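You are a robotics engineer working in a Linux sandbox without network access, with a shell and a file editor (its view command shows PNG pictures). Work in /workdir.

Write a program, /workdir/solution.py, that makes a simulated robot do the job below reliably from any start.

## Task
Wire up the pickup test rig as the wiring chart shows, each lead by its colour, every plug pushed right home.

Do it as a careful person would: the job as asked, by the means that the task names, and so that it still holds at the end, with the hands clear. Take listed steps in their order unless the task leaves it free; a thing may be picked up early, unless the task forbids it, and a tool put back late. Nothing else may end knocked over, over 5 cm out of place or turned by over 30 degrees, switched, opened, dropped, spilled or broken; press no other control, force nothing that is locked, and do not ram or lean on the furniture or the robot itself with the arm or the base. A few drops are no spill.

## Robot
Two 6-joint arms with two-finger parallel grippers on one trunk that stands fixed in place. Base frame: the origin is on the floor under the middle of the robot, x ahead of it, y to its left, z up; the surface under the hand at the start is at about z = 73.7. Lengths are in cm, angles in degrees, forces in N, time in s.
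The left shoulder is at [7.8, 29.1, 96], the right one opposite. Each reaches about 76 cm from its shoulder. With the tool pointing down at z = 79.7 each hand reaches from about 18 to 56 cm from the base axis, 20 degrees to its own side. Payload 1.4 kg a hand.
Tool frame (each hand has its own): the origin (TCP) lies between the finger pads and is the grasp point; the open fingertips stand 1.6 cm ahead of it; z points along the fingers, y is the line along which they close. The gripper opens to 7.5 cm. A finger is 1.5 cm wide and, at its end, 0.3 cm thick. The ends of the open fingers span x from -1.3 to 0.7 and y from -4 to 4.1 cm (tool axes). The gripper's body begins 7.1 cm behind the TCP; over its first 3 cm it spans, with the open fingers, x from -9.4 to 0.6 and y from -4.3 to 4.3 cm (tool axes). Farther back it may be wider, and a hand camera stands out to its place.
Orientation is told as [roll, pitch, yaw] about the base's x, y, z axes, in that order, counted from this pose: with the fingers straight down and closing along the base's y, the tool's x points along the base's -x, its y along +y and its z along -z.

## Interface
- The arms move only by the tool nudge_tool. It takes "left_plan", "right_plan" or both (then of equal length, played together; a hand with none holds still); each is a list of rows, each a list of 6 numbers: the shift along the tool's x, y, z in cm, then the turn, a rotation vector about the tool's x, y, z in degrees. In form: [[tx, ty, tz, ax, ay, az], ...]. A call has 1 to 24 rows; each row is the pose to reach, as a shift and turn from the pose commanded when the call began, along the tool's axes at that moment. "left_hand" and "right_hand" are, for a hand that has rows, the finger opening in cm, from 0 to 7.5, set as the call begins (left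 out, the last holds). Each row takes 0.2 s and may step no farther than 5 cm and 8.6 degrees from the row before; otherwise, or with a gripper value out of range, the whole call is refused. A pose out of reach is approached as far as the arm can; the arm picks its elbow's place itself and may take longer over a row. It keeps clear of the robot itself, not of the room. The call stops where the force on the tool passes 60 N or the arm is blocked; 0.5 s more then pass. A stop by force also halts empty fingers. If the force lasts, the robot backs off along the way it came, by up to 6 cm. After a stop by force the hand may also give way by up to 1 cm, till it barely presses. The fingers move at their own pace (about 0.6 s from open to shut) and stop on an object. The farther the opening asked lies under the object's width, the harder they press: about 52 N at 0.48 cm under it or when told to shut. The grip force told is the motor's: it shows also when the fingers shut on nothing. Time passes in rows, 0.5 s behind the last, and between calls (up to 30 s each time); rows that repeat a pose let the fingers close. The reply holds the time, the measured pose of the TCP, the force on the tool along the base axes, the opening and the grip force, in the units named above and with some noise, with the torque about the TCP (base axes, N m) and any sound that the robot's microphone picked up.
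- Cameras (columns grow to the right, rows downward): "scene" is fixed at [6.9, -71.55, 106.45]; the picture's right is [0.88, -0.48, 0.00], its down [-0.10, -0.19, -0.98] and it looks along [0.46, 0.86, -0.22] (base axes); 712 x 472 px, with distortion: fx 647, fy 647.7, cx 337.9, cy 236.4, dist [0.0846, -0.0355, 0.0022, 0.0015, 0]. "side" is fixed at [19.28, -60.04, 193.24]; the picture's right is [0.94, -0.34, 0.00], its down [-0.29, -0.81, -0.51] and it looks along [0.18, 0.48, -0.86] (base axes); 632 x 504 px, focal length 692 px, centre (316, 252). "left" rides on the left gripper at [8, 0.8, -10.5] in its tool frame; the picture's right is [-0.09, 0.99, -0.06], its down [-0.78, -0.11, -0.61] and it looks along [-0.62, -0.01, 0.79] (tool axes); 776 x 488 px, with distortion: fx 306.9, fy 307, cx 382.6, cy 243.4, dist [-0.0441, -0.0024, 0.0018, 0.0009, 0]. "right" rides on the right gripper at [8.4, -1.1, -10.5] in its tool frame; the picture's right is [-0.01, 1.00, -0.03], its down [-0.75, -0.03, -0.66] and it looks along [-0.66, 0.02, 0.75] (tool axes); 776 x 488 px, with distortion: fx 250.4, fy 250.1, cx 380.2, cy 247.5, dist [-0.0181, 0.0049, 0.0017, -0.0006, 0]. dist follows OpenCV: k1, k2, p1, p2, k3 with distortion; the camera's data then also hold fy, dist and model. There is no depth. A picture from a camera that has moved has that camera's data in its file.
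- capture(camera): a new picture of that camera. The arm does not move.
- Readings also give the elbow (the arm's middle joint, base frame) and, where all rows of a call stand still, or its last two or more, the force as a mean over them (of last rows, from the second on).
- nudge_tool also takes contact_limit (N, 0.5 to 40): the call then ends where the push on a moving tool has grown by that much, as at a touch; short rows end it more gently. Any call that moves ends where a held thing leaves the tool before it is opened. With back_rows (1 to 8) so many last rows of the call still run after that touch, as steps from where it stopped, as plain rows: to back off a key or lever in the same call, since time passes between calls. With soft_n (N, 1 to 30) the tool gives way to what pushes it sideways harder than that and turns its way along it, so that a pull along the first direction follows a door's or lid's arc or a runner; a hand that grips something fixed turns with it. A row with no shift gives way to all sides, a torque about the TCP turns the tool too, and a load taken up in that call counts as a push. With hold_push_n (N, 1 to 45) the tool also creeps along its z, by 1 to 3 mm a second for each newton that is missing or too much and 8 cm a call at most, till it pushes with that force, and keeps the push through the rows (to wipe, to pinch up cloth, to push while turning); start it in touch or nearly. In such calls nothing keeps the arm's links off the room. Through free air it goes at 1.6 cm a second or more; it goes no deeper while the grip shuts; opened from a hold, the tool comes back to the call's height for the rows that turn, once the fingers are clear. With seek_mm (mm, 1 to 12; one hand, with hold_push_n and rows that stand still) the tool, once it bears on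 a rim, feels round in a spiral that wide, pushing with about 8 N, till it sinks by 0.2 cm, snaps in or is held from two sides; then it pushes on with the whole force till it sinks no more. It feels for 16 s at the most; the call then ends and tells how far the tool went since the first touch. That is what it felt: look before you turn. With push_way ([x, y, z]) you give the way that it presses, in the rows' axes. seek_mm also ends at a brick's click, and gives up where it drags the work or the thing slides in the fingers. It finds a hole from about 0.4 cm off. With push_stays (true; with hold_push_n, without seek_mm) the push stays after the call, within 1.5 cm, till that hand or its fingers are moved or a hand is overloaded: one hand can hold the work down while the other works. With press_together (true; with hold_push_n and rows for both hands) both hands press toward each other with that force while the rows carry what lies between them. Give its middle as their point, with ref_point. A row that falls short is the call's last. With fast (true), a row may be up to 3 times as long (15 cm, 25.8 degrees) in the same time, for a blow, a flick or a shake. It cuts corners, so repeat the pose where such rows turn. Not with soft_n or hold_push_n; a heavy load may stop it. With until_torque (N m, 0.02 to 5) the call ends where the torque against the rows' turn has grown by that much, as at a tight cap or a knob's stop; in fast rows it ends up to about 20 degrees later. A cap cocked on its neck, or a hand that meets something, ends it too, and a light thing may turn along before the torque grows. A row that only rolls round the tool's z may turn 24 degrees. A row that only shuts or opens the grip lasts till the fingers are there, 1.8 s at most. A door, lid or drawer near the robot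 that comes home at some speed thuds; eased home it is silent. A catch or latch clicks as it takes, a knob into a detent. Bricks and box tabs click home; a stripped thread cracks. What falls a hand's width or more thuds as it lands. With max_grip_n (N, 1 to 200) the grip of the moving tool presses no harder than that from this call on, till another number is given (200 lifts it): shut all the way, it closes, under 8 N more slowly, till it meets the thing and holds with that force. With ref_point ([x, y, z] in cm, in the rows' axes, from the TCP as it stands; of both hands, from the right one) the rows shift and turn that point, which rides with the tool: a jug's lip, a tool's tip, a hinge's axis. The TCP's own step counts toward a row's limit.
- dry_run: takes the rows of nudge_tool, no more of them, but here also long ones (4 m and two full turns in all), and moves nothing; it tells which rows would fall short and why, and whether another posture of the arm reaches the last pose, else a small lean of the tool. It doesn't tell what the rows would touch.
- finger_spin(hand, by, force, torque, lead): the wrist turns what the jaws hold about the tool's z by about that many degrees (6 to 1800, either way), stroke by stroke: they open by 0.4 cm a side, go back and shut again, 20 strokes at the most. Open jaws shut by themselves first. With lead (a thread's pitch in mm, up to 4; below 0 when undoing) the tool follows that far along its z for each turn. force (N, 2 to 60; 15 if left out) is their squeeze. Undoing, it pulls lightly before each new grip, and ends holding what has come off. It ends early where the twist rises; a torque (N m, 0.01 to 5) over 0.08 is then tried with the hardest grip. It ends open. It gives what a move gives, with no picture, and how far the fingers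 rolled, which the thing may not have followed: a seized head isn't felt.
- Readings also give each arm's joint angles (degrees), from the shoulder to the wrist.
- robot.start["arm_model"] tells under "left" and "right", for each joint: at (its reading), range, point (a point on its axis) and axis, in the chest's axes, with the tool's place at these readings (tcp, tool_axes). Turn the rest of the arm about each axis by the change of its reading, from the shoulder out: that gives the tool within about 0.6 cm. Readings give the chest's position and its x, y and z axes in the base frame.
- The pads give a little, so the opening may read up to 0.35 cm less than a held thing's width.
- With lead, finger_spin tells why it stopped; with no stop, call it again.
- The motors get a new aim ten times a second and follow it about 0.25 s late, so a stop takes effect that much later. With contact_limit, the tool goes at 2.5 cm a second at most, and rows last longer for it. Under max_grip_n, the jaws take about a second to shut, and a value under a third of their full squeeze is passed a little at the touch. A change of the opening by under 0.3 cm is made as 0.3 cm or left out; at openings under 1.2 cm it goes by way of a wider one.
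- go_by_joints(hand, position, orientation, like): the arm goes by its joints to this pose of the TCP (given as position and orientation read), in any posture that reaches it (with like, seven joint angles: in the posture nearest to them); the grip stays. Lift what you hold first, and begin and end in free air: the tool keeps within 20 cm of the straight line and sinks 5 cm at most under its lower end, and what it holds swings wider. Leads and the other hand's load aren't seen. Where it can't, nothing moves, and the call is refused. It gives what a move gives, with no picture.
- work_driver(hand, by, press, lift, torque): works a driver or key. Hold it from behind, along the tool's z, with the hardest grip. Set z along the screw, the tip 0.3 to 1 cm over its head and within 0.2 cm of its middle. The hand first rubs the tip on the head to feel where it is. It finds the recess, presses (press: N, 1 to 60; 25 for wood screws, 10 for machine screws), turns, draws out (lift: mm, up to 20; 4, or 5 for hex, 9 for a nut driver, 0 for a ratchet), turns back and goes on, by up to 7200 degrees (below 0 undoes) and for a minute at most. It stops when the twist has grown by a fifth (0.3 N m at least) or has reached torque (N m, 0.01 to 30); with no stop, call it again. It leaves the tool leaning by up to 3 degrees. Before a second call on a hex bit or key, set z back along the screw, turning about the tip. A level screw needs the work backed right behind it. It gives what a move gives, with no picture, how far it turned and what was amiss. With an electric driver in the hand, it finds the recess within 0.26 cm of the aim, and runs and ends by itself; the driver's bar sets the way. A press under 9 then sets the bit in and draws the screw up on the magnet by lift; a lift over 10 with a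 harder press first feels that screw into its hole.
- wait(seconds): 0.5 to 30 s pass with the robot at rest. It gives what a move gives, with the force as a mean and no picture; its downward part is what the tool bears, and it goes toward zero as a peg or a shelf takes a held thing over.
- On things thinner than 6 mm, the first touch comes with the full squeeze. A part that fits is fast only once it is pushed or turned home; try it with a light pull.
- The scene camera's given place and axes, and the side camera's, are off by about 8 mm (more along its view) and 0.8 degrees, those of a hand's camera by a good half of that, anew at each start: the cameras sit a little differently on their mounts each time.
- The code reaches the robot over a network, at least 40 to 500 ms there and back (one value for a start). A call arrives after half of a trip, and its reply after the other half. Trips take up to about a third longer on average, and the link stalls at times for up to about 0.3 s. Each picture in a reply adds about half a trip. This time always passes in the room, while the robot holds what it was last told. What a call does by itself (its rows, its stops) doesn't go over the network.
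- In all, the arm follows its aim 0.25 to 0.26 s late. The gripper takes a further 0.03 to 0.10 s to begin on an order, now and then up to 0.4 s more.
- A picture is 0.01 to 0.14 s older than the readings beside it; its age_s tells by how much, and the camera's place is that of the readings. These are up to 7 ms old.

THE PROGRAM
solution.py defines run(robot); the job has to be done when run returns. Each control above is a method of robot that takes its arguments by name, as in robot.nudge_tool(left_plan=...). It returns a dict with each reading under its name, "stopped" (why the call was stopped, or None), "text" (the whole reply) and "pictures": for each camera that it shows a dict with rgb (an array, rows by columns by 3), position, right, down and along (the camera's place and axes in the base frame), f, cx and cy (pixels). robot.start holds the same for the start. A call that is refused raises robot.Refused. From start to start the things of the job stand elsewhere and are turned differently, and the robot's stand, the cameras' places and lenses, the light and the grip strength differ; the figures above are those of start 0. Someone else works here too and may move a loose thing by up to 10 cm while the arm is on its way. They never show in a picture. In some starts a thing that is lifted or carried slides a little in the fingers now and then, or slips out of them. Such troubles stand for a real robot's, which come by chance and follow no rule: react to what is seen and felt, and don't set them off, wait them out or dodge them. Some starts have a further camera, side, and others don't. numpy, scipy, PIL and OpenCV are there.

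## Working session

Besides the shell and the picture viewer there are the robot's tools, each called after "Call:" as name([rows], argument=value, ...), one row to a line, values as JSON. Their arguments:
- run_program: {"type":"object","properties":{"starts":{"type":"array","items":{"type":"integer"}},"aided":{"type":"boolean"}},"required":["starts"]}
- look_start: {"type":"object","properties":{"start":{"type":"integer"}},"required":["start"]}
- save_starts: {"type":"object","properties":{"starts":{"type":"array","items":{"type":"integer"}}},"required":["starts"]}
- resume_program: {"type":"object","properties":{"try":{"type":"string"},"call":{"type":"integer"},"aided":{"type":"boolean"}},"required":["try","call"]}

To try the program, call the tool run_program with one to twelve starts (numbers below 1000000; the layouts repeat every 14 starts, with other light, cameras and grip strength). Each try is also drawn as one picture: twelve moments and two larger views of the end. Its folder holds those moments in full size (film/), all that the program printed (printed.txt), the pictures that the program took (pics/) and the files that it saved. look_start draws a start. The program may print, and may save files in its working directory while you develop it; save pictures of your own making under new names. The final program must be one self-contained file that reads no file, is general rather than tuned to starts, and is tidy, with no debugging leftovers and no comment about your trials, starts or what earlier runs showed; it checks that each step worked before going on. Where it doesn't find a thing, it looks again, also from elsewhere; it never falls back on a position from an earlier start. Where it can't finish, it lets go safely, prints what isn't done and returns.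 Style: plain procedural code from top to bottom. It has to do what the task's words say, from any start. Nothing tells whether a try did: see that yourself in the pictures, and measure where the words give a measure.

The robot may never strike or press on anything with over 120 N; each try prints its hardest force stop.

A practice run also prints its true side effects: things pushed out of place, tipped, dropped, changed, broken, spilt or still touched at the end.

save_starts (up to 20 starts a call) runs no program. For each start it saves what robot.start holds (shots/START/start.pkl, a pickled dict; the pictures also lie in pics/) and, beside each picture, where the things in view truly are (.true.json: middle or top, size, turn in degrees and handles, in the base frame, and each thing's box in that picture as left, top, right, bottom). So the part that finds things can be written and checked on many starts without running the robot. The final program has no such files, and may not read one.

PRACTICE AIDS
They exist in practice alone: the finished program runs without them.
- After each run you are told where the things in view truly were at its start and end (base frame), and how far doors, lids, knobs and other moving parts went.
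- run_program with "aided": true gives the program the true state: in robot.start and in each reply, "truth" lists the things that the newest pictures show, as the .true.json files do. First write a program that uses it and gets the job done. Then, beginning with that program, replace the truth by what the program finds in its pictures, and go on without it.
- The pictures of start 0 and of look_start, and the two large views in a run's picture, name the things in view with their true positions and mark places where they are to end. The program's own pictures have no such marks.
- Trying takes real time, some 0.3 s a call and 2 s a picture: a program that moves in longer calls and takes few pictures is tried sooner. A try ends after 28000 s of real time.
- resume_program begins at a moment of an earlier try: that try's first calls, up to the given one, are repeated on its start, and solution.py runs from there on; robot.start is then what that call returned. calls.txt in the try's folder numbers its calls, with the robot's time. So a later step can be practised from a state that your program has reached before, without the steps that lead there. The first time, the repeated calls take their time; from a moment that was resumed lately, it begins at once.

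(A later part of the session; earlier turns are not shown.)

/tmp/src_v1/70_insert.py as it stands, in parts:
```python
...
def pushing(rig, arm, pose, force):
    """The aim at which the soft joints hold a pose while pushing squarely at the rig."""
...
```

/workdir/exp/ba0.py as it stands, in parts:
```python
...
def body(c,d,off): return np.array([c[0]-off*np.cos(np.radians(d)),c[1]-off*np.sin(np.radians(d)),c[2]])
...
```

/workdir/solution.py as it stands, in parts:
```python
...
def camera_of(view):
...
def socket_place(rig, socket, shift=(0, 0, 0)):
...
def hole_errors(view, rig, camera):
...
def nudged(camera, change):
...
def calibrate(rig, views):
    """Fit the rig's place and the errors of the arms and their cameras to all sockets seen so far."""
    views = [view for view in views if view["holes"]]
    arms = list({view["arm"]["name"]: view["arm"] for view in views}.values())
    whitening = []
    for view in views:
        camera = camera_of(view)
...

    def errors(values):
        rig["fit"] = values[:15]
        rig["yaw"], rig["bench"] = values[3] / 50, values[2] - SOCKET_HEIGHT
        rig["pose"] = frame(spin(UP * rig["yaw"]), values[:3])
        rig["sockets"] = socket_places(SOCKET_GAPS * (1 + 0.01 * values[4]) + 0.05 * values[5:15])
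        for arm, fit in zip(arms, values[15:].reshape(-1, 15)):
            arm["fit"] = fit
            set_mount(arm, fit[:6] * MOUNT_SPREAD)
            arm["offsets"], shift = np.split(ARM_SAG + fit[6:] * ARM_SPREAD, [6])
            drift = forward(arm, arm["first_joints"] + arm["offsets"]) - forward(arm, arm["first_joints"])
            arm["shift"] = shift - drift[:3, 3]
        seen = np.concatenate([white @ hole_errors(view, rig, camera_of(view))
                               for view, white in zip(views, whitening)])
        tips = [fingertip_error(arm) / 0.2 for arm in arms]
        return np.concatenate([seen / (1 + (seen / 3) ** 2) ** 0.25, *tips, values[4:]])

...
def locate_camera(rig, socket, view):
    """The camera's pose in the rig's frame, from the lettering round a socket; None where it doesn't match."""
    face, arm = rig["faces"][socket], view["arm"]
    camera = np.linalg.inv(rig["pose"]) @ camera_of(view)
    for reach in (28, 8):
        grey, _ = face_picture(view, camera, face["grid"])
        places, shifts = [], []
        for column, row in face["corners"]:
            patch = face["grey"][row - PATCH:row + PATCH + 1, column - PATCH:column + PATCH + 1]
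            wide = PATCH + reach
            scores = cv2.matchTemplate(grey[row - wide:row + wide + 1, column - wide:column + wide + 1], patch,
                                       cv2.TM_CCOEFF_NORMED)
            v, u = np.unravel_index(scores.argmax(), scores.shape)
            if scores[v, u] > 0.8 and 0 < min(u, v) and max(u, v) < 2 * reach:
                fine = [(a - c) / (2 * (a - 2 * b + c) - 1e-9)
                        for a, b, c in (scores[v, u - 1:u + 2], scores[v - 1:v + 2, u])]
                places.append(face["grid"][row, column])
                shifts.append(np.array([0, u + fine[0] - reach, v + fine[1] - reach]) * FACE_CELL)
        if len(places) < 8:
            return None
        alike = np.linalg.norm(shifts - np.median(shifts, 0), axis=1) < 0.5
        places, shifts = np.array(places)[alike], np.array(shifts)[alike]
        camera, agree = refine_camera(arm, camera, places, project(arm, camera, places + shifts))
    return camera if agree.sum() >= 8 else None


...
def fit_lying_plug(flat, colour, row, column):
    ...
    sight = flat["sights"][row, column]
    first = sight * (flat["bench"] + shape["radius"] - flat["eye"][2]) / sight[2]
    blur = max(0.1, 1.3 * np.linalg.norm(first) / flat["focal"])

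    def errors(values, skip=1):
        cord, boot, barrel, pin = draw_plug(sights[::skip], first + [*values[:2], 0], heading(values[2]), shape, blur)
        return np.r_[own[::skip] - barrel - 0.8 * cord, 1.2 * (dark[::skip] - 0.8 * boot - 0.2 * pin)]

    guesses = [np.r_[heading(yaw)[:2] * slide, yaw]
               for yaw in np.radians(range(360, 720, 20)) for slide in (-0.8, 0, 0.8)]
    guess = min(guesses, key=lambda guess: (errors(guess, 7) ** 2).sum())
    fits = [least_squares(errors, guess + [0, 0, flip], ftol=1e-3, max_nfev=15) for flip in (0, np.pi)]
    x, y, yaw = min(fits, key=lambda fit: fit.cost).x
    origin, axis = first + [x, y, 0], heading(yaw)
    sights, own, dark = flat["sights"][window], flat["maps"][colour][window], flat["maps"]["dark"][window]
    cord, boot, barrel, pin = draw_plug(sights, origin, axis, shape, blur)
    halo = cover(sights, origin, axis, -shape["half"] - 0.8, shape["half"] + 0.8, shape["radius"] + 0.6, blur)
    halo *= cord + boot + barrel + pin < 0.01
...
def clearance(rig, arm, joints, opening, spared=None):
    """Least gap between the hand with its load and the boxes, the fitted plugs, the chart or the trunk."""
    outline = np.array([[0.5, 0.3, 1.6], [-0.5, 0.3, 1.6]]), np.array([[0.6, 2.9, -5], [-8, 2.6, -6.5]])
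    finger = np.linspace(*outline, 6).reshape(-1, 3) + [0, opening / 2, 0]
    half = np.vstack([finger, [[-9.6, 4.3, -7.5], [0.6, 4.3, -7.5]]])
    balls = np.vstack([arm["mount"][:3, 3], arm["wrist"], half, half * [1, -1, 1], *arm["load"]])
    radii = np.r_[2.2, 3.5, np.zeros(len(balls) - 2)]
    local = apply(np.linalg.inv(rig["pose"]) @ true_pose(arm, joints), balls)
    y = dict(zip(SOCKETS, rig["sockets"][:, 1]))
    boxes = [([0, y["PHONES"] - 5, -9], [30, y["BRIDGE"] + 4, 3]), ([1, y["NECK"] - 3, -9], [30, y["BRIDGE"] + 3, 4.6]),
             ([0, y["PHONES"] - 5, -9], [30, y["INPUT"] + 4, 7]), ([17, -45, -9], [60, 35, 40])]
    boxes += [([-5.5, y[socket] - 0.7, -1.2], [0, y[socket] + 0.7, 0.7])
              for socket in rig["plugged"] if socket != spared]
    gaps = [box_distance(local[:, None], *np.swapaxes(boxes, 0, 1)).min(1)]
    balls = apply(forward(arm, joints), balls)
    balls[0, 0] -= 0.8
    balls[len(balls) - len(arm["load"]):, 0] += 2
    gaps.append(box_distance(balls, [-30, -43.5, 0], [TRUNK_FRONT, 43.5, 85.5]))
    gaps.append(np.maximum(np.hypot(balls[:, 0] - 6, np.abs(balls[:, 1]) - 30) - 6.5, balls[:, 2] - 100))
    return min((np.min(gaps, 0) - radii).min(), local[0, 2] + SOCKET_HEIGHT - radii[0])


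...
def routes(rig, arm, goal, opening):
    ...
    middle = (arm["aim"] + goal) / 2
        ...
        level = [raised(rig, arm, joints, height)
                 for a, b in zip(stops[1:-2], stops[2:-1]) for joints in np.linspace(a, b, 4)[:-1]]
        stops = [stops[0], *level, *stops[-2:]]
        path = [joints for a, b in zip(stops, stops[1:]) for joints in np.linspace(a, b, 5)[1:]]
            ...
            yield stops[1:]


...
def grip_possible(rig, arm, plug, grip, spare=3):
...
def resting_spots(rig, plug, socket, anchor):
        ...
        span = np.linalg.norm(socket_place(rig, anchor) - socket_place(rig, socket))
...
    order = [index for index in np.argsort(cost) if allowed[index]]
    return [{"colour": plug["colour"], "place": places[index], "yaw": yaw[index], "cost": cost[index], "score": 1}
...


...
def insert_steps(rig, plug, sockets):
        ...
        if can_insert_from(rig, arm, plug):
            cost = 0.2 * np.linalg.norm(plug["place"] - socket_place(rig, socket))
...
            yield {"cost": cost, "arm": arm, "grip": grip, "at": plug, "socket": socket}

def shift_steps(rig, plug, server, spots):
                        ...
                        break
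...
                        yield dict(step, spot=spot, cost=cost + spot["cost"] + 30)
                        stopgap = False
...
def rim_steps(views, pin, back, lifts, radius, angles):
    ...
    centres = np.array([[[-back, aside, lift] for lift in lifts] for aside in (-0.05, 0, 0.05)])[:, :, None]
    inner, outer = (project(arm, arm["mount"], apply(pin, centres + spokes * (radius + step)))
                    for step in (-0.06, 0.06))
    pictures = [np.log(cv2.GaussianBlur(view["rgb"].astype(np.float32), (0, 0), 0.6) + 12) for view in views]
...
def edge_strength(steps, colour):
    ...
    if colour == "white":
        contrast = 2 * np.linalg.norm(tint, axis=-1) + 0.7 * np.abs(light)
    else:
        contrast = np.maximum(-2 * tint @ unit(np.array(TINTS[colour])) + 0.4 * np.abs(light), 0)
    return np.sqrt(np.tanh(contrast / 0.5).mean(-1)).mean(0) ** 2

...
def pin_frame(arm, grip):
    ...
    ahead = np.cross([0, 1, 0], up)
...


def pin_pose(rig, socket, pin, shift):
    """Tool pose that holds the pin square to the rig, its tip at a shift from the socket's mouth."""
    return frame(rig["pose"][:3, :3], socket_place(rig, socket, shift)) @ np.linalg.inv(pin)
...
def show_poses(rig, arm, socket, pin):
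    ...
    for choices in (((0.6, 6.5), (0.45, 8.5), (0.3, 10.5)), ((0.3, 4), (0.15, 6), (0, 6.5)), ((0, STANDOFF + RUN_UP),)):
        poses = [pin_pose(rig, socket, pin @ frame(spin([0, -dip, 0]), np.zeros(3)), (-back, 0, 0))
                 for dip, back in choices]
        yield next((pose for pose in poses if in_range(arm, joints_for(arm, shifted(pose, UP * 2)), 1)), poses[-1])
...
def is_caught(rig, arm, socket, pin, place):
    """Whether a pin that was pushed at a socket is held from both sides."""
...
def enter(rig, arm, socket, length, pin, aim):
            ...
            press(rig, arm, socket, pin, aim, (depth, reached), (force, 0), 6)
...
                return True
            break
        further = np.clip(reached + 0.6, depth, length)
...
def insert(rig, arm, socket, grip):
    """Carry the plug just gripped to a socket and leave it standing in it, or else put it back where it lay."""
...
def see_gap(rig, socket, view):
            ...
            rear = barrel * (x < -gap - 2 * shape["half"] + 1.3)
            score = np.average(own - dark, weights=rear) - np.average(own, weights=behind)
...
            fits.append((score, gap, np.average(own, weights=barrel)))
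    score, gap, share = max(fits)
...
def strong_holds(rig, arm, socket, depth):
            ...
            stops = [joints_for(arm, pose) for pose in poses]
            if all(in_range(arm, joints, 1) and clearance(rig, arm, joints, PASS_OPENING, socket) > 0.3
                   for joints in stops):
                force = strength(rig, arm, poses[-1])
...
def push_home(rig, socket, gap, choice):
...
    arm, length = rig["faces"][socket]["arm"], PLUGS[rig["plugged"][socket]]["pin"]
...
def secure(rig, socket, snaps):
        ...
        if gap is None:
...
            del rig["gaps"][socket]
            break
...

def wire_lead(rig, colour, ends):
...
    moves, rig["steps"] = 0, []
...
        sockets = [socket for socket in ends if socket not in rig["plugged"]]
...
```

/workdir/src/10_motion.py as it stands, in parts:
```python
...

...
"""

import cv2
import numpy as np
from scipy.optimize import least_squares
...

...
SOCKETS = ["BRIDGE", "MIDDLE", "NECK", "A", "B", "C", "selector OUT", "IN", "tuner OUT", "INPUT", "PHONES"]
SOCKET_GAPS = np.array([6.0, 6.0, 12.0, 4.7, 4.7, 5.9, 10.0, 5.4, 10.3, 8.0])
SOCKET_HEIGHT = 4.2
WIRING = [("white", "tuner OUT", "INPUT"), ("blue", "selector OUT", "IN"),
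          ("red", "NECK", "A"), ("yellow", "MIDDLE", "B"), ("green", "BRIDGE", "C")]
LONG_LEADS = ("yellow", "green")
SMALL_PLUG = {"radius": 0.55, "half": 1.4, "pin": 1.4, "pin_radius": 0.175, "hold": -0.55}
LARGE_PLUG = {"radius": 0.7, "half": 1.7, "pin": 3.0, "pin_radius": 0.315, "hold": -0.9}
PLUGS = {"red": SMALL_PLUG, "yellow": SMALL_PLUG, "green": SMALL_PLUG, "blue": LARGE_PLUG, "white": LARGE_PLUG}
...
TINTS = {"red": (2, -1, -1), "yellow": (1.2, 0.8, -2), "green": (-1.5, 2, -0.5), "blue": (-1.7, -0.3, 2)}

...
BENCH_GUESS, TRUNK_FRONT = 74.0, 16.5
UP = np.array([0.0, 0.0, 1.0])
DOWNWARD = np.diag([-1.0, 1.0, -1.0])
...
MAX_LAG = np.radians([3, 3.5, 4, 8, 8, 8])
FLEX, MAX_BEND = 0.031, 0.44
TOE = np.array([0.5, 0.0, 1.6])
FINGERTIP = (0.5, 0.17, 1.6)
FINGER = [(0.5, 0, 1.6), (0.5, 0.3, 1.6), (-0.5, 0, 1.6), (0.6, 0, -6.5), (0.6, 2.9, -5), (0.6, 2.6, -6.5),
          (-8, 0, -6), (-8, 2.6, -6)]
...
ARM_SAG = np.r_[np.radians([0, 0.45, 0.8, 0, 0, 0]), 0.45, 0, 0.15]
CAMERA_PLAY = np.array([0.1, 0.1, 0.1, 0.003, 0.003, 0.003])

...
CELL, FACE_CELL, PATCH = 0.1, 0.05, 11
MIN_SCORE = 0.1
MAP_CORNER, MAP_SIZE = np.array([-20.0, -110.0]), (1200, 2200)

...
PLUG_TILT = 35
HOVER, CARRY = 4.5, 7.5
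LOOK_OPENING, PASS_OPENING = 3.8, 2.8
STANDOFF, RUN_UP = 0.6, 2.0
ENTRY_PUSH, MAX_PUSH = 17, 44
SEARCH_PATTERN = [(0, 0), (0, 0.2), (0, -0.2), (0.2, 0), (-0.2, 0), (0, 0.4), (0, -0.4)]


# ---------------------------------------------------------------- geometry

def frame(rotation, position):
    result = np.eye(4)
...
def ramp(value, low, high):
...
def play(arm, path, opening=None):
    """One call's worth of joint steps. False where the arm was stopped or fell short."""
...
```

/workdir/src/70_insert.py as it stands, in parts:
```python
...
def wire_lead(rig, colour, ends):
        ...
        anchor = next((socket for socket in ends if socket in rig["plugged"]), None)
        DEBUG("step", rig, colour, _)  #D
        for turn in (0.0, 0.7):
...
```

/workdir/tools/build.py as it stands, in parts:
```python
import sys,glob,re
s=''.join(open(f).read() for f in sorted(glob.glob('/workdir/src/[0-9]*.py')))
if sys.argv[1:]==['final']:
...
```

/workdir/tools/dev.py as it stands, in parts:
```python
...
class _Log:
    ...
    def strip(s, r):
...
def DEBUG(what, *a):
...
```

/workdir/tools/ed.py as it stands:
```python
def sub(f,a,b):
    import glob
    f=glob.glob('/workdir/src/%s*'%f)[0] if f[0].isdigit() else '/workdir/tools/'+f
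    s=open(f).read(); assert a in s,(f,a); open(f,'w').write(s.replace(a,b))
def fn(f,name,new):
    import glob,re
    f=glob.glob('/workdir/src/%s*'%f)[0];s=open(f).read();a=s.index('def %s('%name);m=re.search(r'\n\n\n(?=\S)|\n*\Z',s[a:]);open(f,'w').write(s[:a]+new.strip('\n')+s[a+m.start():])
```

```bash
cd /workdir && cat > /tmp/e.py <<'E'
exec(open('/workdir/tools/ed.py').read())
sub('10','import cv2\n','''"""Wire up the pickup test rig.

The hand cameras find the row of sockets and measure the arms' errors against it. Each plug is then found by
its colour, laid where it can be gripped from behind, lined up with its socket by sight, and pushed until it
is heard and seen to be home. Lengths are in cm, forces in N, tilts and rolls in degrees, other angles in radians.
"""

import cv2
''')
sub('10','''UP = np.array''','''# The rig: its sockets from left to right, the rows of its chart, and its leads.
SOCKETS = ["BRIDGE", "MIDDLE", "NECK", "A", "B", "C", "selector OUT", "IN", "tuner OUT", "INPUT", "PHONES"]
SOCKET_GAPS = np.array([6.0, 6.0, 12.0, 4.7, 4.7, 5.9, 10.0, 5.4, 10.3, 8.0])
SOCKET_HEIGHT = 4.2
WIRING = [("white", "tuner OUT", "INPUT"), ("blue", "selector OUT", "IN"),
          ("red", "NECK", "A"), ("yellow", "MIDDLE", "B"), ("green", "BRIDGE", "C")]
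LONG_LEADS = ("yellow", "green")
SMALL_PLUG = {"radius": 0.55, "half": 1.4, "pin": 1.4, "pin_radius": 0.175, "hold": -0.55}
LARGE_PLUG = {"radius": 0.7, "half": 1.7, "pin": 3.0, "pin_radius": 0.315, "hold": -0.9}
PLUGS = {"red": SMALL_PLUG, "yellow": SMALL_PLUG, "green": SMALL_PLUG, "blue": LARGE_PLUG, "white": LARGE_PLUG}
BOOT_LENGTH, BOOT_RADIUS, CORD_RADIUS = 1.0, 0.33, 0.22
TINTS = {"red": (2, -1, -1), "yellow": (1.2, 0.8, -2), "green": (-1.5, 2, -0.5), "blue": (-1.7, -0.3, 2)}

# The robot: its shape, how its joints give, and how far its arms and cameras may be off.
BENCH_GUESS, TRUNK_FRONT = 74.0, 16.5
UP = np.array''')
s=open('/workdir/src/10_motion.py').read()
a=s.index('\nSOCKETS =',s.index('CAMERA_PLAY'));b=s.index('\n\n# ------',a)
s=s[:a]+'''
# Pictures and the map of the bench.
CELL, FACE_CELL, PATCH = 0.1, 0.05, 11
MIN_SCORE = 0.1
MAP_CORNER, MAP_SIZE = np.array([-20.0, -110.0]), (1200, 2200)

# Gripping and pushing.
PLUG_TILT = 35
HOVER, CARRY = 4.5, 7.5
LOOK_OPENING, PASS_OPENING = 3.8, 2.8
STANDOFF, RUN_UP = 0.6, 2.0
ENTRY_PUSH, MAX_PUSH = 17, 44
SEARCH_PATTERN = [(0, 0), (0, 0.2), (0, -0.2), (0.2, 0), (-0.2, 0), (0, 0.4), (0, -0.4)]
'''+s[b:]
s=s.replace('FINGERTIP = (0.5, 0.17, 1.6)\n','FLEX, MAX_BEND = 0.031, 0.44\nTOE = np.array([0.5, 0.0, 1.6])\nFINGERTIP = (0.5, 0.17, 1.6)\n')
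open('/workdir/src/10_motion.py','w').write(s)
sub('30','''        play = np.array([hole_errors(view, rig, nudged(camera, change)) for change in np.diag(CAMERA_PLAY)])
        play -= hole_errors(view, rig, camera)
        whitening.append(np.linalg.inv(np.linalg.cholesky(play.T @ play + 0.25 ** 2 * np.eye(play.shape[1]))))
''','''        sway = np.array([hole_errors(view, rig, nudged(camera, change)) for change in np.diag(CAMERA_PLAY)])
        sway -= hole_errors(view, rig, camera)
        whitening.append(np.linalg.inv(np.linalg.cholesky(sway.T @ sway + 0.25 ** 2 * np.eye(sway.shape[1]))))
''')
sub('30','''camera_of(view)) for view, white in zip(views, whitening)])
        tips''','''camera_of(view))
                               for view, white in zip(views, whitening)])
        tips''')
sub('30','''1e-9) for a, b, c in''','''1e-9)
                        for a, b, c in''')
sub('40','''slide, yaw] for yaw in np.radians''','''slide, yaw]
               for yaw in np.radians''')
sub('50','''0.7, 0.7]) for socket in''','''0.7, 0.7])
              for socket in''')
sub('50','''height) for a, b in zip(stops[1:-2]''','''height)
                 for a, b in zip(stops[1:-2]''')
sub('60','''        allowed &= np.linalg.norm(body[:, 0] - root, axis=1) < max(20, span + 5, np.linalg.norm(plug["place"] - root) - 8)
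''','''        tether = max(20, span + 5, np.linalg.norm(plug["place"] - root) - 8)
        allowed &= np.linalg.norm(body[:, 0] - root, axis=1) < tether
''')
sub('60','''            cost = 0.2 * np.linalg.norm(plug["place"] - socket_place(rig, socket)) + 20 * crowding
            yield {"cost": cost + 80 * ramp(crowding, 0.15, 0.3), "arm"''','''            cost = 0.2 * np.linalg.norm(plug["place"] - socket_place(rig, socket))
            cost += 20 * crowding + 80 * ramp(crowding, 0.15, 0.3)
            yield {"cost": cost, "arm"''')
sub('60','''                    if any(grip_possible(rig, server, spot, dict(grip, tilt=0, roll=0, reversed=way), 10) for way in (0, 1)):
''','''                    uprights = [dict(grip, tilt=0, roll=0, reversed=way) for way in (0, 1)]
                    if any(grip_possible(rig, server, spot, upright, 10) for upright in uprights):
''')
sub('65','''(radius + step))) for step''','''(radius + step)))
                    for step''')
sub('65','        strength = ','        contrast = ')
sub('65','np.tanh(strength / 0.5)','np.tanh(contrast / 0.5)')
sub('70','''    return frame(np.array([ahead, [0, 1, 0], up]).T, TOE + up * grip["radius"] + ahead * ((arm["load"][0] - TOE) @ ahead))
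''','''    tip = TOE + up * grip["radius"] + ahead * ((arm["load"][0] - TOE) @ ahead)
    return frame(np.array([ahead, [0, 1, 0], up]).T, tip)
''')
sub('70','''(-back, 0, 0)) for dip''','''(-back, 0, 0))
                 for dip''')
sub('70','''            if arm["snaps"] > snaps or (reached > 0.4 * length and is_caught(rig, arm, socket, pin, aim + [reached, 0, 0])):
                return True
            if reached <= 0.4 * length: is_caught(rig, arm, socket, pin, aim + [reached, 0, 0])  #D
''','''            deep = reached > 0.4 * length
            if arm["snaps"] > snaps or (deep and is_caught(rig, arm, socket, pin, aim + [reached, 0, 0])):
                return True
''')
sub('70','''weights=behind) + np.average(dark, weights=boot)
''','''weights=behind)
            score += np.average(dark, weights=boot)
''')
sub('70','''pin, shift) for shift in (away''','''pin, shift)
                     for shift in (away''')
sub('70','''socket) > 0.3 for joints in stops):''','''socket) > 0.3
                   for joints in stops):''')
sub('70','''"""Grip the plug that stands in a socket and push harder and harder until it snaps home, rocking it where it is stiff."""''','''"""Grip the plug that stands in a socket and push ever harder until it snaps home, rocking it if it is stiff."""''')
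sub('70','''            colour = rig["plugged"].pop(socket)
            rig["loose"].insert(0, {"colour": colour, "place": socket_place(rig, socket, (-6, 0, 0)), "yaw": 0, "score": 1})
''','''            colour, below = rig["plugged"].pop(socket), socket_place(rig, socket, (-6, 0, 0))
            rig["loose"].insert(0, {"colour": colour, "place": below, "yaw": 0, "score": 1})
''')
sub('70','''def wire_lead(rig, colour, ends):
    moves, rig["steps"] = 0, []
    for attempt in range(16):''','''def wire_lead(rig, colour, ends):
    """Look, plan and take one step at a time until both plugs of a lead are in."""
    moves, rig["steps"] = 0, []
    for _ in range(16):''')
sub('70','DEBUG("step", rig, colour, attempt)','DEBUG("step", rig, colour, _)')
import glob
for f in sorted(glob.glob('/workdir/src/[0-9]*.py')):
    s=open(f).read().strip('\n');open(f,'w').write(('' if '10_' in f else '\n\n')+s+'\n')
E
cp -r src /tmp/src_bak && python3 /tmp/e.py && python3 tools/build.py final && awk 'length>120{print FNR": "length": "$0}' solution.py; python3 tools/lint.py; sed -n 1,62p solution.py
```

```text
1600 lines
unused top ['run']
once ['rest', '_orientation', 'cx', 'axis', 'arm_model', 'snap', 'tool_axes', '_force', 'fy', 'range', 'tcp', 'down', '_position', '_hand', 'stride', 'rows', 'position', 'cy', 'point', '_gripper_width']
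prints ['    print("Not done: " + ", ".join(missing) if missing else "All ten plugs are home.")']
blank runs 0 []
"""Wire up the pickup test rig.

The hand cameras find the row of sockets and measure the arms' errors against it. Each plug is then found by
its colour, laid where it can be gripped from behind, lined up with its socket by sight, and pushed until it
is heard and seen to be home. Lengths are in cm, forces in N, tilts and rolls in degrees, other angles in radians.
"""

import cv2
import numpy as np
from scipy.optimize import least_squares
from scipy.spatial.transform import Rotation

# The rig: its sockets from left to right, the rows of its chart, and its leads.
SOCKETS = ["BRIDGE", "MIDDLE", "NECK", "A", "B", "C", "selector OUT", "IN", "tuner OUT", "INPUT", "PHONES"]
SOCKET_GAPS = np.array([6.0, 6.0, 12.0, 4.7, 4.7, 5.9, 10.0, 5.4, 10.3, 8.0])
SOCKET_HEIGHT = 4.2
WIRING = [("white", "tuner OUT", "INPUT"), ("blue", "selector OUT", "IN"),
          ("red", "NECK", "A"), ("yellow", "MIDDLE", "B"), ("green", "BRIDGE", "C")]
LONG_LEADS = ("yellow", "green")
SMALL_PLUG = {"radius": 0.55, "half": 1.4, "pin": 1.4, "pin_radius": 0.175, "hold": -0.55}
LARGE_PLUG = {"radius": 0.7, "half": 1.7, "pin": 3.0, "pin_radius": 0.315, "hold": -0.9}
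PLUGS = {"red": SMALL_PLUG, "yellow": SMALL_PLUG, "green": SMALL_PLUG, "blue": LARGE_PLUG, "white": LARGE_PLUG}
BOOT_LENGTH, BOOT_RADIUS, CORD_RADIUS = 1.0, 0.33, 0.22
TINTS = {"red": (2, -1, -1), "yellow": (1.2, 0.8, -2), "green": (-1.5, 2, -0.5), "blue": (-1.7, -0.3, 2)}

# The robot: its shape, how its joints give, and how far its arms and cameras may be off.
BENCH_GUESS, TRUNK_FRONT = 74.0, 16.5
UP = np.array([0.0, 0.0, 1.0])
DOWNWARD = np.diag([-1.0, 1.0, -1.0])
STIFFNESS = np.array([80.0, 80.0, 80.0, 10.0, 10.0, 10.0])
DEAD_BAND = np.radians([0.35, 0.5, -0.45, 0.5, 0.45, 0.4])
MAX_LAG = np.radians([3, 3.5, 4, 8, 8, 8])
FLEX, MAX_BEND = 0.031, 0.44
TOE = np.array([0.5, 0.0, 1.6])
FINGERTIP = (0.5, 0.17, 1.6)
FINGER = [(0.5, 0, 1.6), (0.5, 0.3, 1.6), (-0.5, 0, 1.6), (0.6, 0, -6.5), (0.6, 2.9, -5), (0.6, 2.6, -6.5),
          (-8, 0, -6), (-8, 2.6, -6)]
MOUNT_SPREAD = np.array([0.5, 0.5, 0.5, 0.008, 0.008, 0.008])
ARM_SPREAD = np.r_[np.radians([1, 1, 1, 3, 3, 3]), 0.4, 0.4, 0.4]
ARM_SAG = np.r_[np.radians([0, 0.45, 0.8, 0, 0, 0]), 0.45, 0, 0.15]
CAMERA_PLAY = np.array([0.1, 0.1, 0.1, 0.003, 0.003, 0.003])

# Pictures and the map of the bench.
CELL, FACE_CELL, PATCH = 0.1, 0.05, 11
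MIN_SCORE = 0.1
MAP_CORNER, MAP_SIZE = np.array([-20.0, -110.0]), (1200, 2200)

# Gripping and pushing.
PLUG_TILT = 35
HOVER, CARRY = 4.5, 7.5
LOOK_OPENING, PASS_OPENING = 3.8, 2.8
STANDOFF, RUN_UP = 0.6, 2.0
ENTRY_PUSH, MAX_PUSH = 17, 44
SEARCH_PATTERN = [(0, 0), (0, 0.2), (0, -0.2), (0.2, 0), (-0.2, 0), (0, 0.4), (0, -0.4)]


# ---------------------------------------------------------------- geometry

def frame(rotation, position):
    result = np.eye(4)
    result[:3, :3], result[:3, 3] = rotation, position
    return result
```

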